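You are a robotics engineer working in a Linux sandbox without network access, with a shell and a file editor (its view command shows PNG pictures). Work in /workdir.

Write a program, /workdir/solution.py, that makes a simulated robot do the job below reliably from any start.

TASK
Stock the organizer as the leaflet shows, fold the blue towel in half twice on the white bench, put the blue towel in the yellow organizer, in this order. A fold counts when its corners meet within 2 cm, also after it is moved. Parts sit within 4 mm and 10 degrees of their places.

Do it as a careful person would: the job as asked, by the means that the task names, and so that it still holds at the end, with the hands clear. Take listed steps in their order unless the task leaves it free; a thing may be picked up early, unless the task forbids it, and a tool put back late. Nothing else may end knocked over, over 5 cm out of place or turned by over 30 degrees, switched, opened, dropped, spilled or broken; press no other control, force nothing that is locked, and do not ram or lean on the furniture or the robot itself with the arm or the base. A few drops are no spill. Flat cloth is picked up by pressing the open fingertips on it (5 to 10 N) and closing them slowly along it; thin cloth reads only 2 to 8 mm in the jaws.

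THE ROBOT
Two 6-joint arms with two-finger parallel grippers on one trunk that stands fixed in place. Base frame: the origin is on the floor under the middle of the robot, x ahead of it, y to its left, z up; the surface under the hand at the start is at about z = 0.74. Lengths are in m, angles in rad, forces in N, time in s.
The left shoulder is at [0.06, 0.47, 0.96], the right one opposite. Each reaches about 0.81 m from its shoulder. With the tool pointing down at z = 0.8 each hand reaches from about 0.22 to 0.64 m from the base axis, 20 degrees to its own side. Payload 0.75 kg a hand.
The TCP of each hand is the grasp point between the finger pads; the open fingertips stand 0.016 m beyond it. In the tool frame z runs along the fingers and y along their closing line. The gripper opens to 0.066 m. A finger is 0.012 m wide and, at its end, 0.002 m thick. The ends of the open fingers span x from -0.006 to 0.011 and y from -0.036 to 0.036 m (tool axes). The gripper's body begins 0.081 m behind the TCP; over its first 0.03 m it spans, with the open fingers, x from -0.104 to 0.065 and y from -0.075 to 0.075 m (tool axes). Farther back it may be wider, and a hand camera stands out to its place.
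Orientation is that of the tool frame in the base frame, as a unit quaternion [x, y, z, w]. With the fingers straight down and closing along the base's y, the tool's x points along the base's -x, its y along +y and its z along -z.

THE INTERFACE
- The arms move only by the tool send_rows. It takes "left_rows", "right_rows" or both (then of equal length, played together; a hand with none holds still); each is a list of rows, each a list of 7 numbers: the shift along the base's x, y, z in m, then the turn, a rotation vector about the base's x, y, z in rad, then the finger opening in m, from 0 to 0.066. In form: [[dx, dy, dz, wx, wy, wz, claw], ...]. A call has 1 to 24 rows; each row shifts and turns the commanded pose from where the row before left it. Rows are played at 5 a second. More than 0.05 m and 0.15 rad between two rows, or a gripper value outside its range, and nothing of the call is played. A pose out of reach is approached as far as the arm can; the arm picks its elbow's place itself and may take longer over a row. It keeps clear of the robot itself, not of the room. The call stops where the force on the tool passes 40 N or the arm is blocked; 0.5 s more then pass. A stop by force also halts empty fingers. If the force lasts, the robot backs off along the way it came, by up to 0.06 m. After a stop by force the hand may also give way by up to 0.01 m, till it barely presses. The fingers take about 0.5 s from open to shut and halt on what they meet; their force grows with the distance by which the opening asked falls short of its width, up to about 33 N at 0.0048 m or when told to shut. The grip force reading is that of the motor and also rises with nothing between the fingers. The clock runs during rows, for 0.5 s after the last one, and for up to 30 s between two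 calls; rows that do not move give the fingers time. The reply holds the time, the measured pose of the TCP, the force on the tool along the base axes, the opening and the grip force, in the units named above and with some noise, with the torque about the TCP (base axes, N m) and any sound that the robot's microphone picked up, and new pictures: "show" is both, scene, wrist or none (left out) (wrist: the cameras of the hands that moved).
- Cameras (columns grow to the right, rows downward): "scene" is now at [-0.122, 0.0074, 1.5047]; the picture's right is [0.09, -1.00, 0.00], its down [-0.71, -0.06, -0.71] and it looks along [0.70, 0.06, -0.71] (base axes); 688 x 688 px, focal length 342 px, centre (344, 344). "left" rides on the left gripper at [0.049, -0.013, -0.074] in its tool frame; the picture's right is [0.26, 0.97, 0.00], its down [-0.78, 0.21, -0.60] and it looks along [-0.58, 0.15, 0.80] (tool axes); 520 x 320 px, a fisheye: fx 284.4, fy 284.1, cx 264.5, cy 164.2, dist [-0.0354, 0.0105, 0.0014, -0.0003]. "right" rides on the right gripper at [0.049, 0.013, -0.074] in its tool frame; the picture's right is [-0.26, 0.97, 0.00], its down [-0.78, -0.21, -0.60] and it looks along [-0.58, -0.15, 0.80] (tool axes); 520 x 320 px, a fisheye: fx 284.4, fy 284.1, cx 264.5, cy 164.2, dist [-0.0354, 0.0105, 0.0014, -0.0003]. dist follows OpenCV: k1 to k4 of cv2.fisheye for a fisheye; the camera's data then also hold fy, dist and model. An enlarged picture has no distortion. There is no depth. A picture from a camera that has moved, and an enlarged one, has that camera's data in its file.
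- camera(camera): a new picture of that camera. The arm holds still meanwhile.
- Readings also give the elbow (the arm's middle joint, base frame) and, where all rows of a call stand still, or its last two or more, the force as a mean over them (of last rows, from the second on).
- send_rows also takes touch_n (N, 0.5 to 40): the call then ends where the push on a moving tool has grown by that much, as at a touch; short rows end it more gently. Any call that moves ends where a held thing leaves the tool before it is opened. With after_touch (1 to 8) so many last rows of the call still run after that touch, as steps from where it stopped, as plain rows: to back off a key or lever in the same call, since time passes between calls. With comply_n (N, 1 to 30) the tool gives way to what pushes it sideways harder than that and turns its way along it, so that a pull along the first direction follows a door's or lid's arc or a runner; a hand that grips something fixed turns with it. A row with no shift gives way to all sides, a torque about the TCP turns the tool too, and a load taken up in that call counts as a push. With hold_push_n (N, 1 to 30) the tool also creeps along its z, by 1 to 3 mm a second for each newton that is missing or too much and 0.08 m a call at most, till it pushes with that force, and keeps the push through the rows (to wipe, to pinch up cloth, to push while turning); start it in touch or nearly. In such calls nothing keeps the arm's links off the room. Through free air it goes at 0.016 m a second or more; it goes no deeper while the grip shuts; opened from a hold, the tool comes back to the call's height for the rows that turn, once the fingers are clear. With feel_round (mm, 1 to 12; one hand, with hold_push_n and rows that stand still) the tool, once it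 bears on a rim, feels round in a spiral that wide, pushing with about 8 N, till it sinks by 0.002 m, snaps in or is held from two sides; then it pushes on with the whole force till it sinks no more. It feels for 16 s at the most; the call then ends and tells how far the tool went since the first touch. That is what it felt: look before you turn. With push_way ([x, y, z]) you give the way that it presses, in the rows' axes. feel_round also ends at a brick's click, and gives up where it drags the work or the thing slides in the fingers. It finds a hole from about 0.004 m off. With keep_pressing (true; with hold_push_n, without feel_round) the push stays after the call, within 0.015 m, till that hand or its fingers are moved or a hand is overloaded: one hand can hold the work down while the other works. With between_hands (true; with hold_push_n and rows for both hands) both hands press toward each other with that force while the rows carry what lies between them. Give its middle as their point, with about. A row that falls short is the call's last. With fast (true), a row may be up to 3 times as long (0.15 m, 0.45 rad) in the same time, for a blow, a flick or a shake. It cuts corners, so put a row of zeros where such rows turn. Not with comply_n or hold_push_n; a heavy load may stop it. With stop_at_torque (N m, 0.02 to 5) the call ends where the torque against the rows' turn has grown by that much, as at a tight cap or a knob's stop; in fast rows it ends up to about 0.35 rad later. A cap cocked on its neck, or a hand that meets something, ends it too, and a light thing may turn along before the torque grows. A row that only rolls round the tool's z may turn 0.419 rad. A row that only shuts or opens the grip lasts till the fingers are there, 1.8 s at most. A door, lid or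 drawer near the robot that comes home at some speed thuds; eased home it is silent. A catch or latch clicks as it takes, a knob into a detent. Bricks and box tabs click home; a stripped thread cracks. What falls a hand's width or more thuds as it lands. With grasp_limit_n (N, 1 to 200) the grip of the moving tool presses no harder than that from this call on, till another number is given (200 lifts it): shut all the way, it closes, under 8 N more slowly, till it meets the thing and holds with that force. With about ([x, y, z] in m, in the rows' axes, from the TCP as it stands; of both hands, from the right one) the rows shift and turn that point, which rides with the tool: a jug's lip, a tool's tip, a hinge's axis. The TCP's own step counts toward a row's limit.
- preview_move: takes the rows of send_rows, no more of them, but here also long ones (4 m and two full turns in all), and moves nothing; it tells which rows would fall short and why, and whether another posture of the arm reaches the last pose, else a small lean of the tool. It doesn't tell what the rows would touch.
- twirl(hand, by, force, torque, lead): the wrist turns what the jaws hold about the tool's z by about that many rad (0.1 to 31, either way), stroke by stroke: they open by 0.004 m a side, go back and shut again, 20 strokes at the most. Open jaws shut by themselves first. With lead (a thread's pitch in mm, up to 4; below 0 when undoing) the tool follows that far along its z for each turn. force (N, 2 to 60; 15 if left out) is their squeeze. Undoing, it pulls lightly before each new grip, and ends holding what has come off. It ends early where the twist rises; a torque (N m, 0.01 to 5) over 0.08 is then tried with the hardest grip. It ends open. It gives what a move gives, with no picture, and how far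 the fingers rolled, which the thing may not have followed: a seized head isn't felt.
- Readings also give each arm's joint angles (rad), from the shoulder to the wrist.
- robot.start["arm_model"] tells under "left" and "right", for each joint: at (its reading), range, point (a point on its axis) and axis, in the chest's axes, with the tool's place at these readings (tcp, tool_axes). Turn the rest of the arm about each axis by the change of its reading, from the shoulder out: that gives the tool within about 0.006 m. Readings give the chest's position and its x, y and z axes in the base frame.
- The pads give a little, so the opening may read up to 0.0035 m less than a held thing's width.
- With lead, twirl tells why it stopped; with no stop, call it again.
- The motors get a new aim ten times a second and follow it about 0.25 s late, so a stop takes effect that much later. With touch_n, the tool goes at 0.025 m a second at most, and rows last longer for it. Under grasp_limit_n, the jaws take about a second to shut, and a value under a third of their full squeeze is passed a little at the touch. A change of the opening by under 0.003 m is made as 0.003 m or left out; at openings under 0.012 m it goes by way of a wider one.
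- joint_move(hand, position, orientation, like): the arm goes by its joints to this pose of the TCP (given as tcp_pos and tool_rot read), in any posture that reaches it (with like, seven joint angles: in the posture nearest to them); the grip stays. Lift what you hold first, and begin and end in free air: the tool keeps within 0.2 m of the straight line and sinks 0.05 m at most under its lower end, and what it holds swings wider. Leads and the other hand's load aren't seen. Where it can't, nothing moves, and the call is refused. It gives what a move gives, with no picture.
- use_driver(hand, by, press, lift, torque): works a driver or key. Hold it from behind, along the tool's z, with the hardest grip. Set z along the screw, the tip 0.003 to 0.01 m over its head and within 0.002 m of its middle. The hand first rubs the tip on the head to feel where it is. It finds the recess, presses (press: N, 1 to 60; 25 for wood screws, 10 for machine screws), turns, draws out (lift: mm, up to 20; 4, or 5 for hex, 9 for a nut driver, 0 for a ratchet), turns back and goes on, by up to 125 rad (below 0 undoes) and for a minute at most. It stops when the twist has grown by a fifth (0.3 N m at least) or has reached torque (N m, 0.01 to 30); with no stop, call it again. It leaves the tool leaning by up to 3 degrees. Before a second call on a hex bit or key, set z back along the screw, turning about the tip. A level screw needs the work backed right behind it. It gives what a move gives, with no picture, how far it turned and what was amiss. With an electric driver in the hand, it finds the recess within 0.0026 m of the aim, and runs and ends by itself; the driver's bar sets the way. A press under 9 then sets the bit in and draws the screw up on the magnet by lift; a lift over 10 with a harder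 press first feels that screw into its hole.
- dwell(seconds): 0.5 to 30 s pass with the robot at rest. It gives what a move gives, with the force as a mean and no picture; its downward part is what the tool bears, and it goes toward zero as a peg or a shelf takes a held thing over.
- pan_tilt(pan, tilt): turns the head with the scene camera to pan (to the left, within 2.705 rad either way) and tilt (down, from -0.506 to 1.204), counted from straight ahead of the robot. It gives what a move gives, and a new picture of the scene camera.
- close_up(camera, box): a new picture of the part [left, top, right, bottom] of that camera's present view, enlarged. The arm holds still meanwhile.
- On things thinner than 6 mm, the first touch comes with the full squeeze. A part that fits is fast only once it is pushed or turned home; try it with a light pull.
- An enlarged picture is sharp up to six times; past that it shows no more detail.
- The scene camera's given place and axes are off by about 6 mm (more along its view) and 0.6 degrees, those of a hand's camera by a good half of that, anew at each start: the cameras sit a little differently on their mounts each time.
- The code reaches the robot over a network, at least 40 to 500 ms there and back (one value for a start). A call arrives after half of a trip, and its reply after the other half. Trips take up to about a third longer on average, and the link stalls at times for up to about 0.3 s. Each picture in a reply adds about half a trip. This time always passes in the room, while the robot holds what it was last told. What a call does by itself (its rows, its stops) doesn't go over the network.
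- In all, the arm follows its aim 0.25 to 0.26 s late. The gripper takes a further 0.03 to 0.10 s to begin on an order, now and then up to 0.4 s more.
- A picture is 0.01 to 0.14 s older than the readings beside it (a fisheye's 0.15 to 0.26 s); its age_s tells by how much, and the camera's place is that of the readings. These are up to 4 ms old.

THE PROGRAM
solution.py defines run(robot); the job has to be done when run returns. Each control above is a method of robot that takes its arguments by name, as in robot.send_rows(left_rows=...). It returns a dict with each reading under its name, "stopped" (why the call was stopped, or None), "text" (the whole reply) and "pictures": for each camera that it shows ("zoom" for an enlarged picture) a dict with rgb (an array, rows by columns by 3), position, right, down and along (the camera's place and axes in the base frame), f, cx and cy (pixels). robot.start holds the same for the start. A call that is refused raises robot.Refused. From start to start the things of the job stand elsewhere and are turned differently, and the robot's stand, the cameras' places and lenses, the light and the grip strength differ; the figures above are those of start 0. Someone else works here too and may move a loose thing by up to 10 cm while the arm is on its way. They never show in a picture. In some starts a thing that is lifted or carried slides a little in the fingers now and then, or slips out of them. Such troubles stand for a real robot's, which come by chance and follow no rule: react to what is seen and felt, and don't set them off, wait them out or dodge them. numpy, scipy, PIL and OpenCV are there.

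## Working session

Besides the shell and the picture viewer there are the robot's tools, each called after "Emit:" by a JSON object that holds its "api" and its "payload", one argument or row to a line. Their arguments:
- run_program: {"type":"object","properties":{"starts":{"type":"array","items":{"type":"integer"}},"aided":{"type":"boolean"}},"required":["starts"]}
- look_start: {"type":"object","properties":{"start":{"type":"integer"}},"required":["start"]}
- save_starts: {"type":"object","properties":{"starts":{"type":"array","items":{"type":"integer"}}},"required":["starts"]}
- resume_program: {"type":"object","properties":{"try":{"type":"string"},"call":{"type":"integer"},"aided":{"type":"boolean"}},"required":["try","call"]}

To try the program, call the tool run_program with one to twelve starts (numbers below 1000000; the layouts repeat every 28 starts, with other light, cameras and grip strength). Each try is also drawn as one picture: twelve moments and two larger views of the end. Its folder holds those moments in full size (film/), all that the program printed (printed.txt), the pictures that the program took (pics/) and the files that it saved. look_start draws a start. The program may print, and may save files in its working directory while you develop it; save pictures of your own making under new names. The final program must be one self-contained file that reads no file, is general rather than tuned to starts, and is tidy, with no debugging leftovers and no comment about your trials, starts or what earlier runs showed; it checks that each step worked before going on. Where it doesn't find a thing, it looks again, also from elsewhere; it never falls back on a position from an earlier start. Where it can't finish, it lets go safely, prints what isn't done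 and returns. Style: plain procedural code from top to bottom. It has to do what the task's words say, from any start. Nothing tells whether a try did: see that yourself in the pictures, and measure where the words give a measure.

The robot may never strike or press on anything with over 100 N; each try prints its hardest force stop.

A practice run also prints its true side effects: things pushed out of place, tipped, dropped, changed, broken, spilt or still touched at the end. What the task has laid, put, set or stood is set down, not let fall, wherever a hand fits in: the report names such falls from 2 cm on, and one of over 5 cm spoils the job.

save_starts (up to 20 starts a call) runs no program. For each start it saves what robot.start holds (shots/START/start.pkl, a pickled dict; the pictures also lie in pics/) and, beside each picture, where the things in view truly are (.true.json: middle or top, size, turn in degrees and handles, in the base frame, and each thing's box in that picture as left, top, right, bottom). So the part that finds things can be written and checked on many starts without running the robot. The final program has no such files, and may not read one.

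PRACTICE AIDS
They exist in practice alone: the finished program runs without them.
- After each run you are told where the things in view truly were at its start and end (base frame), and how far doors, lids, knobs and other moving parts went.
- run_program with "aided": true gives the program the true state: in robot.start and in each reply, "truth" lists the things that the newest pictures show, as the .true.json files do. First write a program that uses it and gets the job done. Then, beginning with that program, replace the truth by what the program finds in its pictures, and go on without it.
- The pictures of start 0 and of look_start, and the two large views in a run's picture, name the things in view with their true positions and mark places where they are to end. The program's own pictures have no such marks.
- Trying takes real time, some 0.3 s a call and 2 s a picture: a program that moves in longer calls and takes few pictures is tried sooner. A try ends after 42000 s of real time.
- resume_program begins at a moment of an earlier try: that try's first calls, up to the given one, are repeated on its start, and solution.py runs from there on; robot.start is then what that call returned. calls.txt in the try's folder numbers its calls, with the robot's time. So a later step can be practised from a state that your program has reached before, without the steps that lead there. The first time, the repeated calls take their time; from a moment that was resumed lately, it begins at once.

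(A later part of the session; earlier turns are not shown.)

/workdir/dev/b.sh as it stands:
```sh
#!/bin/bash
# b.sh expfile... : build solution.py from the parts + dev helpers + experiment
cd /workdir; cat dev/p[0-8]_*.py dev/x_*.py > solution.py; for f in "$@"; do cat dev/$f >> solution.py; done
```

```bash
cd /workdir; cut -c1-200 runs/097_start2/log.txt; python3 dev/mm.py 097 4 400 2:seed_s 2:seed_l 2:pinched_s 2:pinched_l 2:pinched_r 2:hang_s 2:gap_s 2:landed_s 2>&1 | tail -n 3
```

```text
190 VARIANT ri=0.003,li=0.035,rz=0.025
190    fit [1, 0.5] ([164, 294, 166, 297], [1, 2, 6, 3], [1], [239, -3])
190 low 294 top 293 near[-2,1,1] far[-3,4,1]
196    side edge left [-1] [380, 168]
196    side edge right [0] [380, 4]
196   first low 294 top 293 near[-2,1,1] far[-3,4,1]
198     down ([3, 4, 0], [13, 0, -12])
198     bear ([3, 4, 0], [0], array([ -8. , -10.1,  10.9]))
200     bear ([3, 4, 0], [2], array([ 7.4,  5.1, 10.8]))
207     shut ([1, 5, 0], 0.0067, array([ 0.9,  2.1, 11.3]))
210    seed [242, 141, 743, 519, 162, 743, 528, 159, 743, 240, 145, 741] [0.0496] 2-1[9,-3,0] 0-3[2,-4,2]
210     low 288 top 277 near[2,-4,2] far[-9,3,0] [-2, -15] 0.0022
211     shift [-2, -2]
214     down ([0, -2, -2], [-7, -13, -6])
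214     bear ([0, -2, -2], [13], array([ 6.5, -4. , 13.3]))
215     bear ([-1, -1, -2], [-1], array([ 10.6, -10.1,  13.2]))
219     shut ([-6, -1, -2], 0.0024, array([ 1.5, -0.9, 16.3]))
220     low 282 top 232 near[24,7,0] far[-27,8,-2] 0.0022 0.0022
222    pinched [257, 150, 742, 489, 175, 742, 516, 166, 745, 233, 143, 742] [0.0022, 0.0021] 3-0[-24,-7,0] 2-1[27,-9,3]
```

View /workdir/view/a.png

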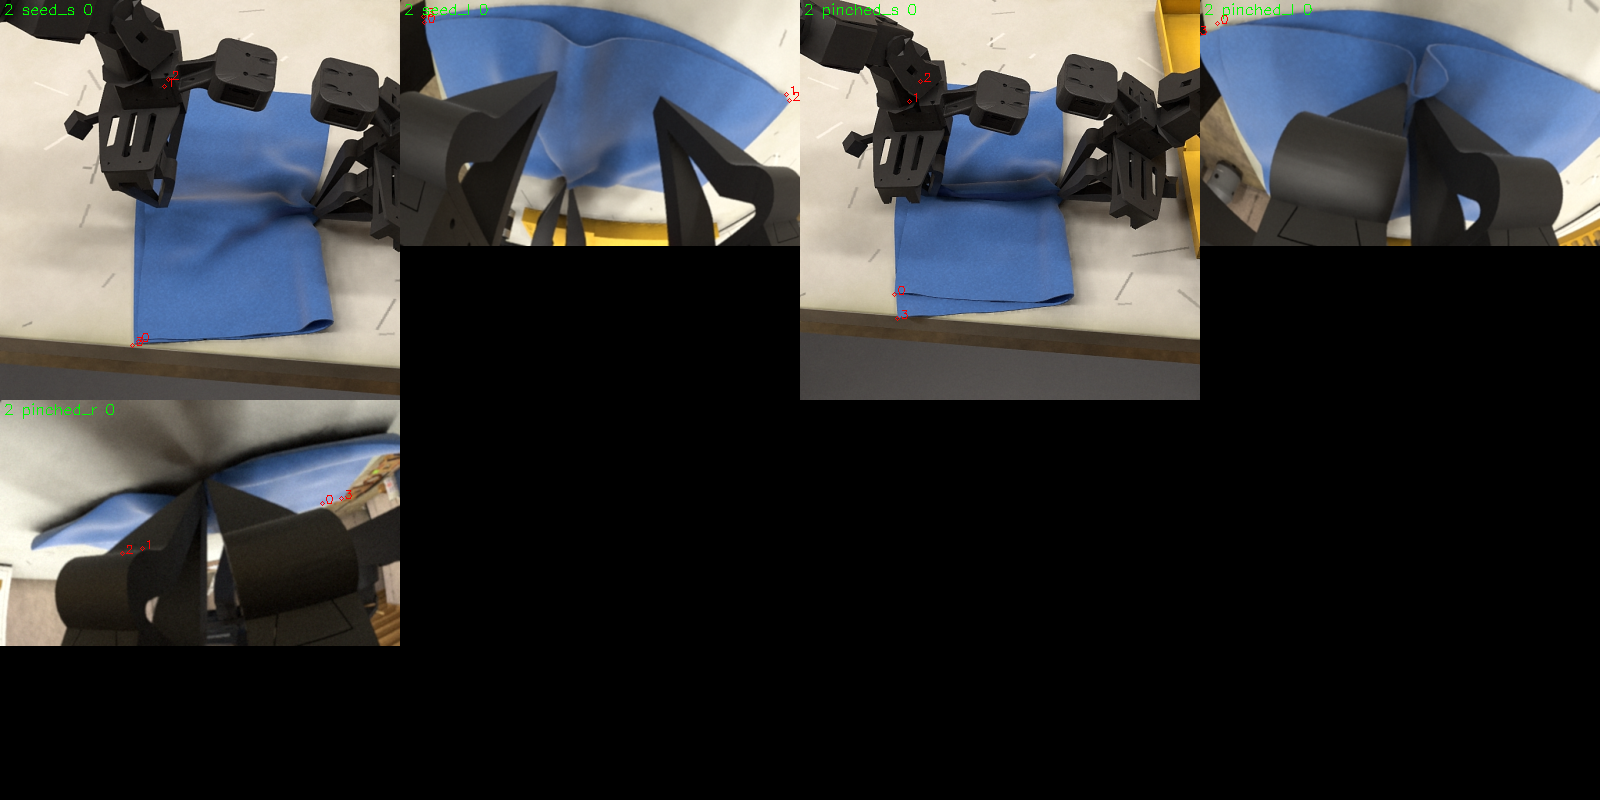

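```bash
cd /workdir; echo '["ri=0.003,li=0.004,rz=0.025,thin=0.0008,dl=-0.003,dr=-0.003"]' > dev/queue.json; dev/b.sh e46.py
```

```text
(no output)
```

Emit:
{"api": "resume_program", "payload": {
  "try": "085_start2",
  "call": 94,
  "aided": true
}}

```text
start 2: the program ran to its end; ended at 250 s after 37 calls; force stops 0; side effects: none; picture: runs/098_start2/film.png
truly, at the start (base frame, m): yellow organizer middle [0.496, -0.048, 0.755], turned -92.0 degrees; brass pipe nipple middle [0.428, -0.571, 0.759], turned -101.0 degrees; brass pipe nipple middle [0.574, -0.489, 0.765], turned -70.0 degrees; brass pipe nipple middle [0.501, -0.33, 0.772], turned 42.0 degrees; brass pipe nipple middle [0.412, -0.303, 0.778], turned -93.0 degrees; brass pipe nipple middle [0.498, -0.497, 0.784], turned -75.0 degrees; brass pipe nipple middle [0.469, -0.414, 0.791], turned -71.0 degrees; black pipe nipple middle [0.575, -0.31, 0.759], turned -9.0 degrees; black pipe nipple middle [0.295, -0.163, 0.765], turned -162.0 degrees; black pipe nipple middle [0.402, -0.382, 0.772], turned 151.0 degrees; black pipe nipple middle [0.494, -0.55, 0.778], turned 115.0 degrees; black pipe nipple middle [0.408, -0.444, 0.784], turned 148.0 degrees; black pipe nipple middle [0.682, -0.489, 0.791], turned -122.0 degrees; blue towel middle [0.528, 0.185, 0.757], its own corners [[0.49, 0.174, 0.741], [0.49, 0.097, 0.776], [0.531, 0.08, 0.779], [0.66, 0.287, 0.741]], 37% lying open; white bench top [0.595, 0.015, 0.74], turned -90.0 degrees; yellow organizer top [0.551, -0.05, 0.744], turned -92.0 degrees
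truly, at the end (base frame, m): yellow organizer middle [0.504, -0.237, 0.755], turned -84.0 degrees; brass pipe nipple middle [0.574, -0.489, 0.765], turned -70.0 degrees; brass pipe nipple middle [0.505, -0.376, 0.772], turned 28.0 degrees; brass pipe nipple middle [0.423, -0.384, 0.778], turned -96.0 degrees; brass pipe nipple middle [0.498, -0.497, 0.784], turned -75.0 degrees; brass pipe nipple middle [0.469, -0.414, 0.791], turned -71.0 degrees; black pipe nipple middle [0.583, -0.37, 0.759], turned -18.0 degrees; black pipe nipple middle [0.295, -0.163, 0.765], turned -162.0 degrees; black pipe nipple middle [0.4, -0.39, 0.772], turned 144.0 degrees; black pipe nipple middle [0.494, -0.55, 0.778], turned 115.0 degrees; black pipe nipple middle [0.408, -0.444, 0.784], turned 148.0 degrees; black pipe nipple middle [0.682, -0.489, 0.791], turned -122.0 degrees; blue towel middle [0.346, 0.077, 0.747], its own corners [[0.291, 0.173, 0.741], [0.314, 0.188, 0.741], [0.231, 0.064, 0.74], [0.227, 0.071, 0.742]], 31% lying open; white bench top [0.595, 0.015, 0.74], turned -90.0 degrees; yellow organizer top [0.558, -0.231, 0.744], turned -84.0 degrees
```

```bash
cd /workdir; cut -c1-200 runs/098_start2/log.txt | tail -n +6; python3 dev/mm.py 098 4 400 2:seed_s 2:seed_l 2:pinched_s 2:pinched_l 2:hang_s 2:gap_s 2:landed_s 2:0 2>&1 | tail -n 3
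```

```text
196   first low 294 top 293 near[-2,1,1] far[-3,4,1]
198     down ([4, 3, 1], [13, -11, -7])
198     bear ([4, 3, 1], [-11], array([-6.9, -9. ,  8.7]))
200     bear ([4, 2, 0], [-4], array([6. , 6.9, 9.4]))
209     shut ([4, 2, 0], 0.0063, array([-1.6,  0.7, 12. ]))
212    seed [237, 147, 743, 527, 148, 742, 529, 144, 741, 239, 147, 741] [0.0496] 1-2[-2,4,1] 0-3[-2,0,2]
212     low 290 top 290 near[-2,0,2] far[-2,4,1] [-1, -20] 0.0028
213     shift [-1, -7]
215     down ([0, -2, -1], [-8, -16, 4])
215     bear ([0, -2, -1], [16], array([ 3.5, -1.1, 10.7]))
217     bear ([-1, -1, -1], [1], array([ 9.6, -7.6, 16.8]))
219   STOP row 3 (left hand): the held thing left the tool; the commanded pose is  [2.8, -2.1, 4.5] [1.6, 1.7, -0.5]
219     shut ([-1, -1, -1], 0.029, array([ 2.8, -2.1,  4.5]))
219     bear ([-1, -1, -1], [-4], array([ 2.8, -2.1,  4.5]))
221     bear ([-1, -1, -1], [12], array([ 4.9, -5.1, 19.2]))
223     bear ([-2, -1, -1], [1], array([-5.7,  4.2, 16.5]))
225   STOP row 4 (left hand): the held thing left the tool; the commanded pose is  [1.8, -1.3, 3.7] [0.2, 0.9, -1.2]
225     shut ([-2, -1, -1], 0.0057, array([ 1.8, -1.3,  3.7]))
226     shut ([-2, -1, -1], 0.0021, array([ 3. , -1.2,  2. ]))
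227     low 282 top 253 near[16,14,-1] far[-13,11,0] 0.002 0.0028
227    middle 2 [-3, -11, 15] [-4, -5, 8] [0.16, 0.72] [159] [165]
229    pinched [253, 161, 741, 506, 163, 742, 519, 152, 742, 237, 147, 743] [0.002, 0.0028] 3-0[-16,-14,2] 2-1[13,-11,0]
232     span [161] [163] 0.0021
232    hang [375, 165, 774, 401, 171, 779, 425, 108, 741, 326, 93, 741] [] 1-0[26,6,5]
237    gap [210, 168, 696, 234, 178, 700, 200, 71, 632, 187, 75, 634] [] 1-0[24,10,4] 3-2[-13,4,2]
239    landed [285, 172, 741, 308, 187, 741, 224, 63, 740, 221, 69, 742] [] 1-0[23,15,0] 3-2[-3,6,2]
247 TOP 0 F2 0.31 [284, 172, 741, 307, 187, 741, 224, 63, 740, 220, 70, 742]
247 F2 MAX 149 1-0[23,15,0] 3-2[-4,7,2] (array([0.3325, 0.0801]), 0.21679151058197021, 0.20895253121852875, np.float64(3.0897409071659503))
```

View /workdir/view/a.png

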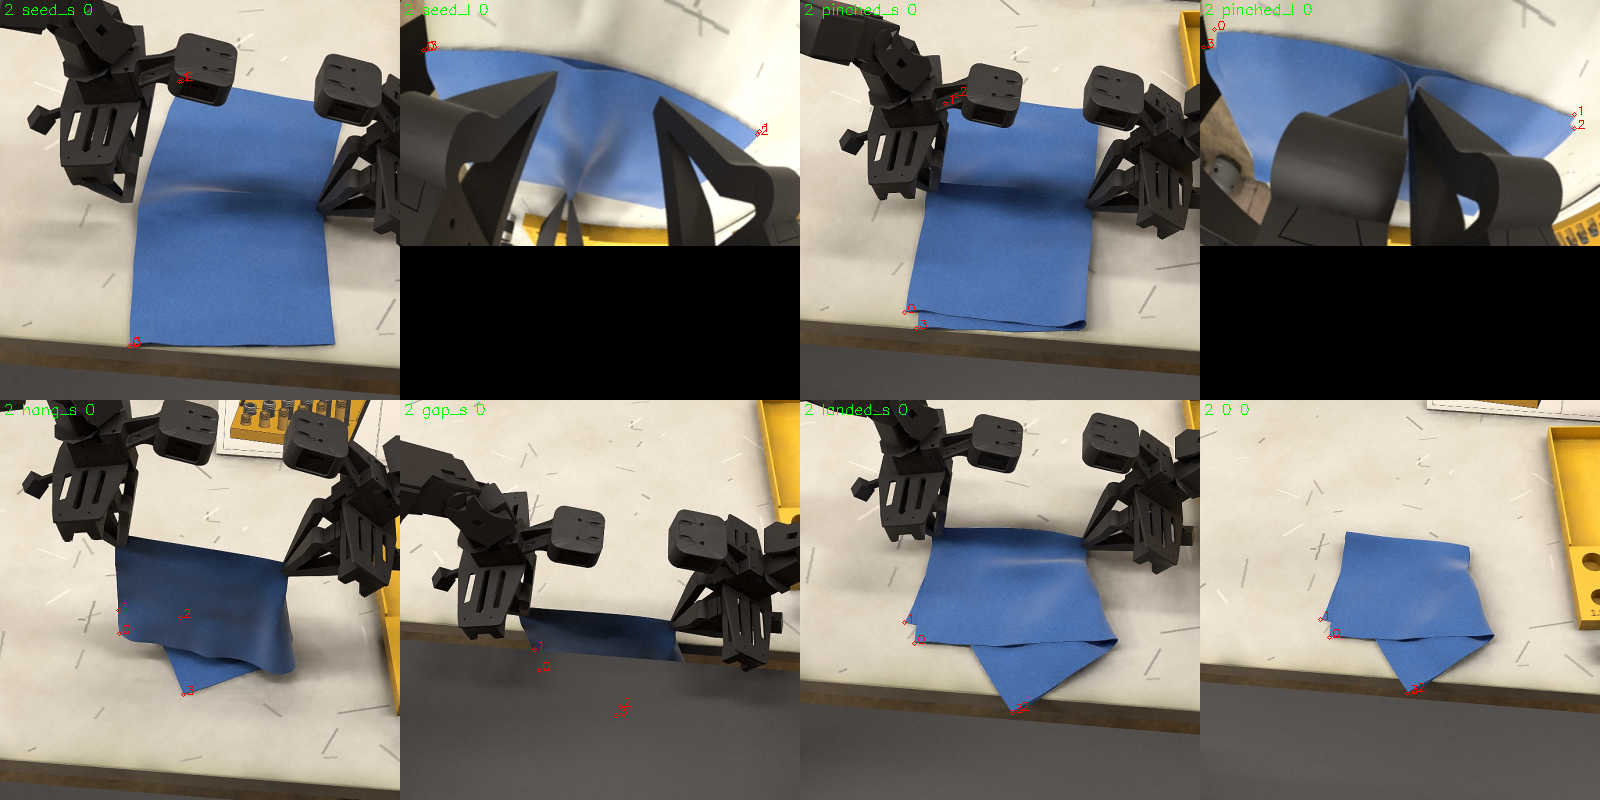

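```bash
cd /workdir; grep -H "TURNED\|FOLD1" runs/08[45]_start*/log.txt | cut -c6-150; grep -H "side edge left" runs/085_start*/log.txt | cut -c6-90 | head -n 0
```

```text
084_start0/log.txt:177 FOLD1 2-1[7,-2,0] 0-3[-11,16,10] True
084_start0/log.txt:208   TURNED 2-1[-2,-7,0] 0-3[17,10,9] True
084_start0/log.txt:277   TURNED 1-0[-12,1,6] 2-0[-25,12,2] 3-0[-12,14,0] 1-2[13,-11,4] 1-3[0,-13,6] 2-3[-13,-2,2] (array([0.5247, 0.0018]), 0.175
084_start1/log.txt:183 FOLD1 3-0[-9,3,5] 2-1[-29,4,0] True
084_start1/log.txt:309 FOLD1 3-0[2,-23,0] 2-1[29,-21,2] True
084_start1/log.txt:469 FOLD1 2-1[37,-23,4] 0-3[-4,23,1] False
084_start13/log.txt:202 FOLD1 2-1[20,-12,0] 0-3[-1,12,4] True
084_start13/log.txt:236   TURNED 2-1[-20,-20,0] 0-3[12,-3,3] True
084_start2/log.txt:159 FOLD1 1-2[-8,-2,1] 0-3[1,-1,1] True
084_start2/log.txt:187   TURNED 1-2[-2,5,1] 0-3[-2,-1,1] True
084_start2/log.txt:380 FOLD1 1-0[-5,2,1] 2-3[-3,1,1] True
084_start2/log.txt:409   TURNED 1-0[3,3,2] 2-3[2,4,1] True
084_start21/log.txt:380 FOLD1 0-1[-5,0,4] 3-2[-2,-3,2] True
084_start21/log.txt:411   TURNED 0-1[2,5,3] 3-2[-2,0,2] True
084_start23/log.txt:338 FOLD1 1-0[-8,19,0] 2-3[32,18,1] True
084_start3/log.txt:388 FOLD1 3-0[-50,-22,12] 2-1[-21,-19,0] True
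084_start3/log.txt:530 FOLD1 3-0[9,12,13] 1-2[58,-12,2] False
084_start4/log.txt:303 FOLD1 1-0[-6,4,1] 2-3[-5,2,2] True
084_start4/log.txt:333   TURNED 1-0[5,7,1] 2-3[4,3,4] True
084_start6/log.txt:282 FOLD1 1-0[-2,1,6] 2-3[-18,6,4] True
084_start6/log.txt:313   TURNED 1-0[1,-2,6] 2-3[10,21,5] True
084_start6/log.txt:333   TURNED 1-0[2,-1,6] 2-3[7,22,3] True
084_start6/log.txt:352   TURNED 1-0[2,-1,6] 2-3[6,23,3] True
084_start6/log.txt:371   TURNED 1-0[3,-2,6] 2-3[7,24,3] True
084_start7/log.txt:254 FOLD1 3-0[7,4,0] 1-2[-6,-6,2] True
084_start7/log.txt:281   TURNED 1-2[-7,4,2] 0-3[-6,6,1] True
084_start7/log.txt:346   TURNED 0-1[-18,18,3] 2-1[-10,22,0] 3-1[-20,13,2] 0-2[-8,-4,3] 3-2[-10,-9,2] 0-3[2,5,1] (array([0.5531, 0.065 ]), 0.17708
084_start8/log.txt:169 FOLD1 3-0[-31,-24,4] 2-1[12,-23,0] False
084_start9/log.txt:166 FOLD1 0-1[-2,0,5] 3-2[-4,-5,2] True
084_start9/log.txt:198   TURNED 0-1[1,2,4] 3-2[-3,0,3] True
085_start0/log.txt:178 FOLD1 1-2[-3,3,1] 0-3[-3,1,1] True
085_start0/log.txt:200   TURNED 1-2[1,5,7] 0-3[1,1,2] True
085_start0/log.txt:551 FOLD1 1-0[-6,2,5] 3-2[6,0,0] True
085_start2/log.txt:167 FOLD1 2-1[6,1,0] 0-3[-1,-2,2] True
085_start2/log.txt:188   TURNED 1-2[-3,4,1] 0-3[-2,1,1] True
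085_start2/log.txt:488 FOLD1 1-0[-5,0,2] 2-3[-6,0,3] True
085_start2/log.txt:509   TURNED 1-0[1,3,2] 2-3[1,7,3] True
085_start2/log.txt:578   TURNED 2-0[0,1,11] 3-0[-5,2,9] 0-1[-10,8,2] 2-1[-10,9,13] 3-1[-15,10,11] 2-3[5,-1,2] (array([0.5285, 0.0169]), 0.1727545
085_start23/log.txt:340 FOLD1 1-2[-4,3,4] 0-3[-3,4,2] True
085_start23/log.txt:362   TURNED 1-2[4,6,4] 0-3[6,1,1] True
085_start3/log.txt:217 FOLD1 0-1[-4,2,7] 3-2[-2,-5,1] True
085_start3/log.txt:238   TURNED 0-1[4,4,5] 3-2[-4,-1,2] True
085_start4/log.txt:320 FOLD1 1-0[-6,6,4] 2-3[-4,-4,4] True
085_start4/log.txt:343   TURNED 1-0[6,6,4] 2-3[-2,2,2] True
085_start4/log.txt:438   TURNED 1-0[-1,-1,2] 3-0[-29,3,0] 0-2[5,12,3] 1-2[4,11,5] 3-2[-24,15,3] 1-3[28,-4,2] (array([0.5238, 0.0437]), 0.17228856
085_start6/log.txt:198 FOLD1 2-1[12,-10,0] 0-3[-2,9,2] True
085_start6/log.txt:222   TURNED 1-2[10,13,3] 0-3[11,0,2] True
085_start6/log.txt:515 FOLD1 1-0[-1,-1,1] 2-3[-6,2,5] True
085_start6/log.txt:538   TURNED 1-0[-1,1,2] 2-3[2,6,5] True
085_start8/log.txt:222 FOLD1 1-2[-6,1,1] 0-3[-4,-2,3] True
085_start8/log.txt:244   TURNED 1-2[1,7,1] 0-3[-1,1,2] True
085_start9/log.txt:382 FOLD1 0-1[-2,-20,2] 3-2[-57,-18,0] False
```

```bash
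cd /workdir; cat dev/e28.py dev/x_dev.py dev/x_towel.py | cut -c1-220
```

```text
def run(robot):
    begin(robot); LIMIT[0] = TRUTH['time'] + 560; k = (0, 1, 2, 3, 4, 6, 7, 8, 9, 13, 21, 23).index(start_no())
    PAR.update(open1=0.05, push1=13, open2=(0.05, 0.058)[k % 2], push2=(17, 23)[k // 2 % 2]); log('PAR', PAR)
    try:
        look_over_bench(robot); back = make_room(robot)
        for n in NIPPLES: n.update(state='seated', middle=seat_of(n), axis=UP)
        TOP['towel'] = False; TOP['heights'] = widened(height_map(), 0.012)
        while fold_towel(robot):
            if LIMIT[0] - TRUTH['time'] < 60: LIMIT[0] = TRUTH['time'] + 60
            ok = put_towel_in(robot); log('IN', ok, spread4()); corner_dumps(robot, 'Tc')
            inspect(robot, tc().mean(0)[:2], bearing(TOWEL['middle'] - tc().mean(0)[:2]), 'T', ['right', 'left'])
    except GiveUp as e: log('GIVEUP', e)
    look_away(robot)

import pickle, os, time, json
LOG=[]; TRUTH={}
_note=note
def note(reply):
    if reply.get('truth'):
        for t in reply['truth']:
            if 'nipple' not in t['name'] and 'centre' in t: TRUTH[t['name']]=t
        TRUTH['all']=reply['truth']
    if 'time' in reply: TRUTH['time']=reply['time']
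    return _note(reply)
def log(*a):
    with open('log.txt','a') as f: print('%.0f'%TRUTH.get('time',0),*a,file=f)
np.set_printoptions(precision=4,suppress=True,linewidth=200)
def start_no(): return int(os.getcwd().split('start')[-1].split('_')[0])
def cached_calibrate(robot):
    note(robot.start); fn='/workdir/cache/cal%d.pkl'%start_no()
    if os.path.exists(fn):
        follow(robot, {hand: line(hand, tcp(hand), parked(hand), 0.045) for hand in ARM})
        pic = note(robot.pan_tilt(pan=0.08, tilt=0.85))['pictures']['scene']
        A,S,V=pickle.load(open(fn,'rb')); SCENE.update(S); SCENE['picture']=pic
        for h in ARM: ARM[h]['error']=A[h]['error']; ARM[h]['fingers']=A[h]['fingers']
        return V
    t0=time.time(); V=calibrate(robot); log('cal',time.time()-t0,[len(V[h]) for h in V],SCENE['error'],[ARM[h]['error'] for h in ARM])
    pickle.dump((ARM,SCENE,V),open(fn,'wb')); pickle.dump(TRUTH,open(fn.replace('cal','truth'),'wb'))
    follow(robot, {hand: line(hand, tcp(hand), (tcp(hand)[0]+[0,0,0.1],tool(0)), 0.045) for hand in ARM})
    follow(robot, {hand: line(hand, tcp(hand), parked(hand), 0.045) for hand in ARM})
    return V
def corners(): return np.array(TRUTH['blue towel']['own_corners'])

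_send=send
def send(robot,commands,grips,**o):
    t0=TRUTH.get('time',0); r=_send(robot,commands,grips,**o); n=len(next(iter(commands.values())))
    if n<5 and r['time']-t0>5.5 and not o.get('hold_push_n') and not o.get('touch_n'): log('  SLOW %.1f'%(r['time']-t0),r['text'][:260].replace('\n',' | '))
    if r['stopped']: log('  STOP',r['stopped'][11:82],r['left_wrist_force'],r['right_wrist_force'])
    return r
SHOT=[0]
def truth_box():
    o=TRUTH['yellow organizer']; a=np.radians(o['yaw']+90)
    return {'middle':np.array(o['centre'][:2]),'yaw':a}
KEPT=[0]
def keep(tag,hand,view,nipple,held=None):
    cam={k:v for k,v in view.items() if k not in('colour','classes')}
    pickle.dump(dict(tag=tag,hand=hand,cam=cam,mount=ARM[hand]['camera']|{'rgb':None},pose=tcp(hand),width=ARM[hand]['width'],k=NIPPLES.index(nipple) if False else [n is nipple for n in NIPPLES].index(True),held=held,nip
def log_truth():
    out=[]
    for n in NIPPLES:
        T=[t for t in TRUTH.get('all',[]) if t['name'].startswith(n['kind']) and abs(t['size'][2]-n['length'])<0.003]
        out.append(n['state'][:2]+(':%d/%d'%(1e3*norm(np.array(T[0]['centre'])-n['middle']),T[0]['tilt']) if T and n['middle'] is not None else ''))
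    log('TRUTH',*out)
def begin(robot):
    V = cached_calibrate(robot)
    for h in ARM: ARM[h]['camera'] = mounted(hand_view(robot, h), tcp(h))
    WHITE.update(scene=white_of(SCENE['bench']), left=white_of(V['left']), right=white_of(V['right']))
    find_bench([read_view(c, 'scene') for c in SCENE['bench']])
    H = cv2.dilate(ARM['right']['fingers'].astype(np.uint8), np.ones((5, 5)))
    return [read_view(c, 'right', H) for c in V['right']]
def keep_views(views):
    pickle.dump(dict(views=[{k:v for k,v in w.items() if k not in('colour','classes')}|{'seen':w['colour'][...,3]>0.5} for w in views],nipples=[dict(n) for n in NIPPLES],org=ORGANIZER['pose'],white=dict(WHITE),top=dict(T
def experiment(robot): pass
LIMIT=[1e9]
_follow=follow
def follow(robot,paths,grip=None,**o):
    if TRUTH.get('time',0)>LIMIT[0]: LIMIT[0]=1e9; raise GiveUp('time limit')
    return _follow(robot,paths,grip,**o)

def mm(v, d=0): return ((np.asarray(v) * 1e3).round(d) if d else (np.asarray(v) * 1e3).round().astype(int)).ravel().tolist()
OFFS = []
def tc(): return corners() + (at(np.median(OFFS, 0), 0) if OFFS else 0)
def learn_offset(outline):
    C = outline_corners(outline)
    for p in corners():
        c = min(C, key=lambda c: norm(c['point'] - p[:2]))
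        if p[2] < 0.7425 and abs(c['angle'] - 1.57) < 0.3 and norm(c['point'] - p[:2]) < 0.018: OFFS.append(c['point'] - 0.001 * c['inward'] - p[:2])
def nearest_true(p):
    if 'blue towel' not in TRUTH: return ''
    k = np.argmin(norm(tc() - p)); return 'c%d%s' % (k, str(mm(tc()[k] - p)).replace(' ', ''))
def true_gaps():
    if 'blue towel' not in TRUTH: return ''
    T = tc(); return ' '.join('%d-%d%s' % (j, i, str(mm(T[j] - T[i])).replace(' ', '')) for i in range(4) for j in range(4) if (T[i][2], i) < (T[j][2], j) and norm(T[i] - T[j]) < 0.07)
def snap(tag,arrows=(),mid=(0.52,0.2),half=0.33):
    cam=TOWEL['camera']; g=level_grid(mid,half,0.001,0.743); im=sample(cam,g)[::-1,::-1,::-1].copy()
    px=lambda q:(int((mid[1]+half-q[1])*1e3),int((mid[0]+half-q[0])*1e3)); T=TRUTH.get('blue towel')
    for k,p in enumerate(tc() if T else []):
        u=px(on_level(cam['pos'],unit(p-cam['pos']),0.743))
        cv2.circle(im,u,3,(0,0,255),1); cv2.putText(im,'%d:%d'%(k,round((p[2]-0.74)*1e3)),(u[0]+5,u[1]),0,0.7,(0,0,255),2)
    for a,b in arrows: cv2.arrowedLine(im,px(a),px(b),(0,160,0),2,tipLength=0.08)
    cv2.putText(im,'s%d.%d %s'%(start_no(),SHOT[0],tag),(5,36),0,1.2,(0,100,0),3)
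    cv2.imwrite('top%02d.png'%SHOT[0],im); dump(cam,tag,'top%02d.pkl'%SHOT[0]); SHOT[0]+=1
    log('TOP',SHOT[0]-1,tag,T and T['lies_open'],T and mm(tc()))
def dump(cam,tag,fn=None,**more):
    if fn is None: fn='w%03d_%s.pkl'%(KEPT[0],tag); KEPT[0]+=1
    T=TRUTH.get('blue towel')
    pickle.dump(dict(more,arm={h:{k:v for k,v in ARM[h].items() if k in ('tip','yaw','lean','pitch','inner','grip','slack')} for h in ARM},cam=cam,tag=tag,truth=T,tc=T and tc(),top={k:v for k,v in TOP.items() if k not in
def wide(robot, tag, z=0.9):
    cam = scene_zoom(robot, at(fold_corner() + [0.07, 0.16], z), 0.25); dump(cam, tag); log('  ', tag, mm(tc()) if 'blue towel' in TRUTH else '', [ARM[h]['width'] for h in ARM], true_gaps())
```

```bash
cd /workdir; sed -n 215,256p dev/p1_core.py; sed -n 296,325p dev/p1_core.py; grep -n "def aim" -A22 dev/p3_stock.py; grep -n "^1[1-7][0-9] " runs/085_start2/log.txt | cut -c1-170; awk 'NR>=50 && NR<=70' runs/085_start2/calls.txt | cut -c1-100
```

```text
    return [int(low[0]), int(low[1]), int(max(high[0], low[0] + 12)), int(max(high[1], low[1] + 12))]


def scene_zoom(robot, middle, half):
    """An enlarged picture of the scene camera round a point."""
    camera = scene_camera(SCENE['picture'], SCENE['error'])
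    corners = [middle + half * (a * camera['axes'][:, 0] + b * camera['axes'][:, 1]) for a in (-1, 1) for b in (-1, 1)]
    picture = note(robot.close_up(camera='scene', box=box_around(camera, corners)))['pictures']['zoom']
    return scene_camera(picture, SCENE['error'])


def hand_view(robot, hand):
    """A picture of the hand's camera, once the arm has come to rest."""
    picture = hold_still(robot, hand, [ARM[hand]['grip']], show='wrist')['pictures'][hand]
    return hand_camera(picture, hand, ARM[hand]['read'], ARM[hand]['error'])


def mounted(camera, pose):
    """A hand's camera in the tool's axes."""
    return dict(camera, pos=(camera['pos'] - pose[0]) @ pose[1], axes=pose[1].T @ camera['axes'])


def covered(camera, clouds, margin=0):
    """The pixels that the hulls of these clouds of points cover."""
    mask = np.zeros(camera['rgb'].shape[:2], np.uint8)
    for cloud in clouds:
        cv2.fillConvexPoly(mask, cv2.convexHull(np.clip(project(camera, cloud), -2000, 3000).round().astype(np.int32)), 1)
    return cv2.dilate(mask, np.ones((2 * margin + 1,) * 2))


# ---------------------------------------------------------------- moving

def note(reply):
    for hand, arm in ARM.items():
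        if hand + '_tcp_pos' in reply:
            arm['read'] = np.array(reply[hand + '_tcp_pos']), Rotation.from_quat(reply[hand + '_tool_rot']).as_matrix()
            arm['width'] = reply[hand + '_grip_width']
            arm['force'] = np.array(reply[hand + '_wrist_force'])
    return reply


def send(robot, commands, grips, **options):


def move_through(robot, hand, poses, step=0.035, **options):
    path = [tcp(hand)]
    for pose in poses:
        path += line(hand, path[-1], pose, step)
    return follow(robot, {hand: path[1:]}, **options)


def settle(robot, hand, position, axes, within=0.0015, tries=3):
    """Corrects what is left of a move."""
    for _ in range(tries):
        if norm(tcp(hand)[0] - position) < within:
            break
        move(robot, hand, position, axes)


def hold_still(robot, hand, grips, **options):
    """Rows that move only the fingers."""
    still = [ARM[hand]['read']] * (len(grips) + 1)
    return send(robot, {hand: still}, {hand: grips}, **options)


def parked(hand):
    """A pose in which the arm hides nothing of the bench from the scene camera."""
    return np.array([0.22, 0.72 * SIDE[hand], 1.02]), tool(0.7 * SIDE[hand])


# ---------------------------------------------------------------- calibration on the bench's scratches

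115:def aim(robot, hand, point, target, within):
116-    """Brings a point of the tool over a target with the waist and the wrist, which have the least friction."""
117-    def place(q):
118-        position, axes = forward(hand, q)
119-        return (position + axes @ point)[:2]
120-
121-    for _ in range(4):
122-        q = inverse(hand, *tcp(hand))
123-        miss = target[:2] - place(q)
124-        if norm(miss) < within:
125-            break
126-        turns = np.eye(6)[[0, 4]]
127-        slopes = np.column_stack([place(q + 0.001 * turn) - place(q) for turn in turns]) / 0.001
128-        step = np.linalg.solve(slopes.T @ slopes + 0.0005 * np.eye(2), slopes.T @ miss)
129-        follow(robot, {hand: [forward(hand, q + np.clip(step, -0.04, 0.04) @ turns)]})
130-
131-
132-# ---------------------------------------------------------------- planning how to move a nipple
133-
134-PADS = np.array([0.0015, 0, 0.008])    # the point of the tool that is put on a nipple's axis
135-GRIPS = [(tilt, depth) for tilt in (0, 0.15, 0.3, 0.42, 0.55, 0.68, 0.8, 0.95, -0.15, -0.3, -0.55, -0.8, -0.95)
136-         for depth in (0.009, 0.018, 0.032)]
137-UPRIGHT = rot_z(np.radians(np.arange(0, 360, 15)))
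24:113    gap [211, 15, 684, 232, 298, 684, 212, 291, 1010, 216, 13, 1013] [] 
25:118    laid [277, -3, 741, 272, 293, 741, 584, 285, 752, 578, 9, 754] [] 
26:131 LOOK area 0.98
27:131    half [0, 3] [294] ([4, 3], [2]) [341]
28:131 TOP 2 fold 0.99 [288, -7, 741, 272, 289, 741, 602, 303, 741, 615, 16, 750]
29:138    side edge left [-2] [439, 293]
30:138    side edge right [-1] [453, 3]
31:141     down ([3, -2, -2], [-2, -7, 0]) ([1, 3, 0], [16, -6, -4])
32:146     rubbed ([445, 273, 741], 0.0024, array([-3.5,  1.8, 15.4])) ([454, 26, 743], 0.0022, array([-0.7, -0.1, 15.3]))
33:148     closed ('left', 0.0024, 'c1[-148,16,-1]') ('right', 0.0022, 'c3[148,-13,1]')
34:148    middle 1 [3, -18, 2] [3, 23, 3] [0.0, 0.5] [249] [290]
35:148    pinched [310, -6, 741, 295, 291, 741, 590, 307, 741, 604, 13, 744] [] 
36:150     span [265] [268] 0.0024
37:150    hang [448, 11, 749, 435, 300, 763, 443, 304, 765, 466, 14, 748] [] 2-1[8,4,2] 0-3[-18,-3,1]
38:156    gap [206, 8, 696, 209, 300, 692, 217, 303, 694, 216, 11, 694] [] 2-1[8,3,2] 0-3[-10,-3,2]
39:159    landed [278, 13, 743, 282, 307, 741, 287, 309, 741, 279, 15, 741] [] 2-1[5,2,0] 0-3[-1,-2,2]
40:167    fit [0.5, 1] ([294, 170, 299, 172], [2, 2, 1, 4], [1], [265, 15])
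41:167 TOP 3 F1 0.52 [266, 13, 743, 287, 306, 741, 293, 307, 741, 267, 15, 741]
42:167 FOLD1 2-1[6,1,0] 0-3[-1,-2,2] True
43:167    wheel (np.float64(0.05406110434071037), np.float64(-0.08212930374933536), np.float64(0.7032688596481129)) 1.4886670230455612 -1.5186670230455612
44:175     down ([2, -3, -3], [-4, -4, 5]) ([3, 3, -2], [18, -6, -3])
50 110.3 s send_rows
51 111.6 s dwell
52 113.1 s send_rows
53 113.3 s close_up
54 117.9 s send_rows
55 118.1 s close_up
56 119.1 s send_rows
57 120.6 s send_rows
58 121.7 s send_rows
59 122.8 s send_rows
60 124.3 s send_rows
61 129.8 s send_rows
62 130.9 s send_rows
63 131.1 s close_up
64 136.8 s send_rows
65 138.3 s send_rows
66 139.7 s send_rows
67 141.0 s send_rows
68 145.5 s send_rows
69 146.4 s send_rows
70 147.7 s send_rows
```

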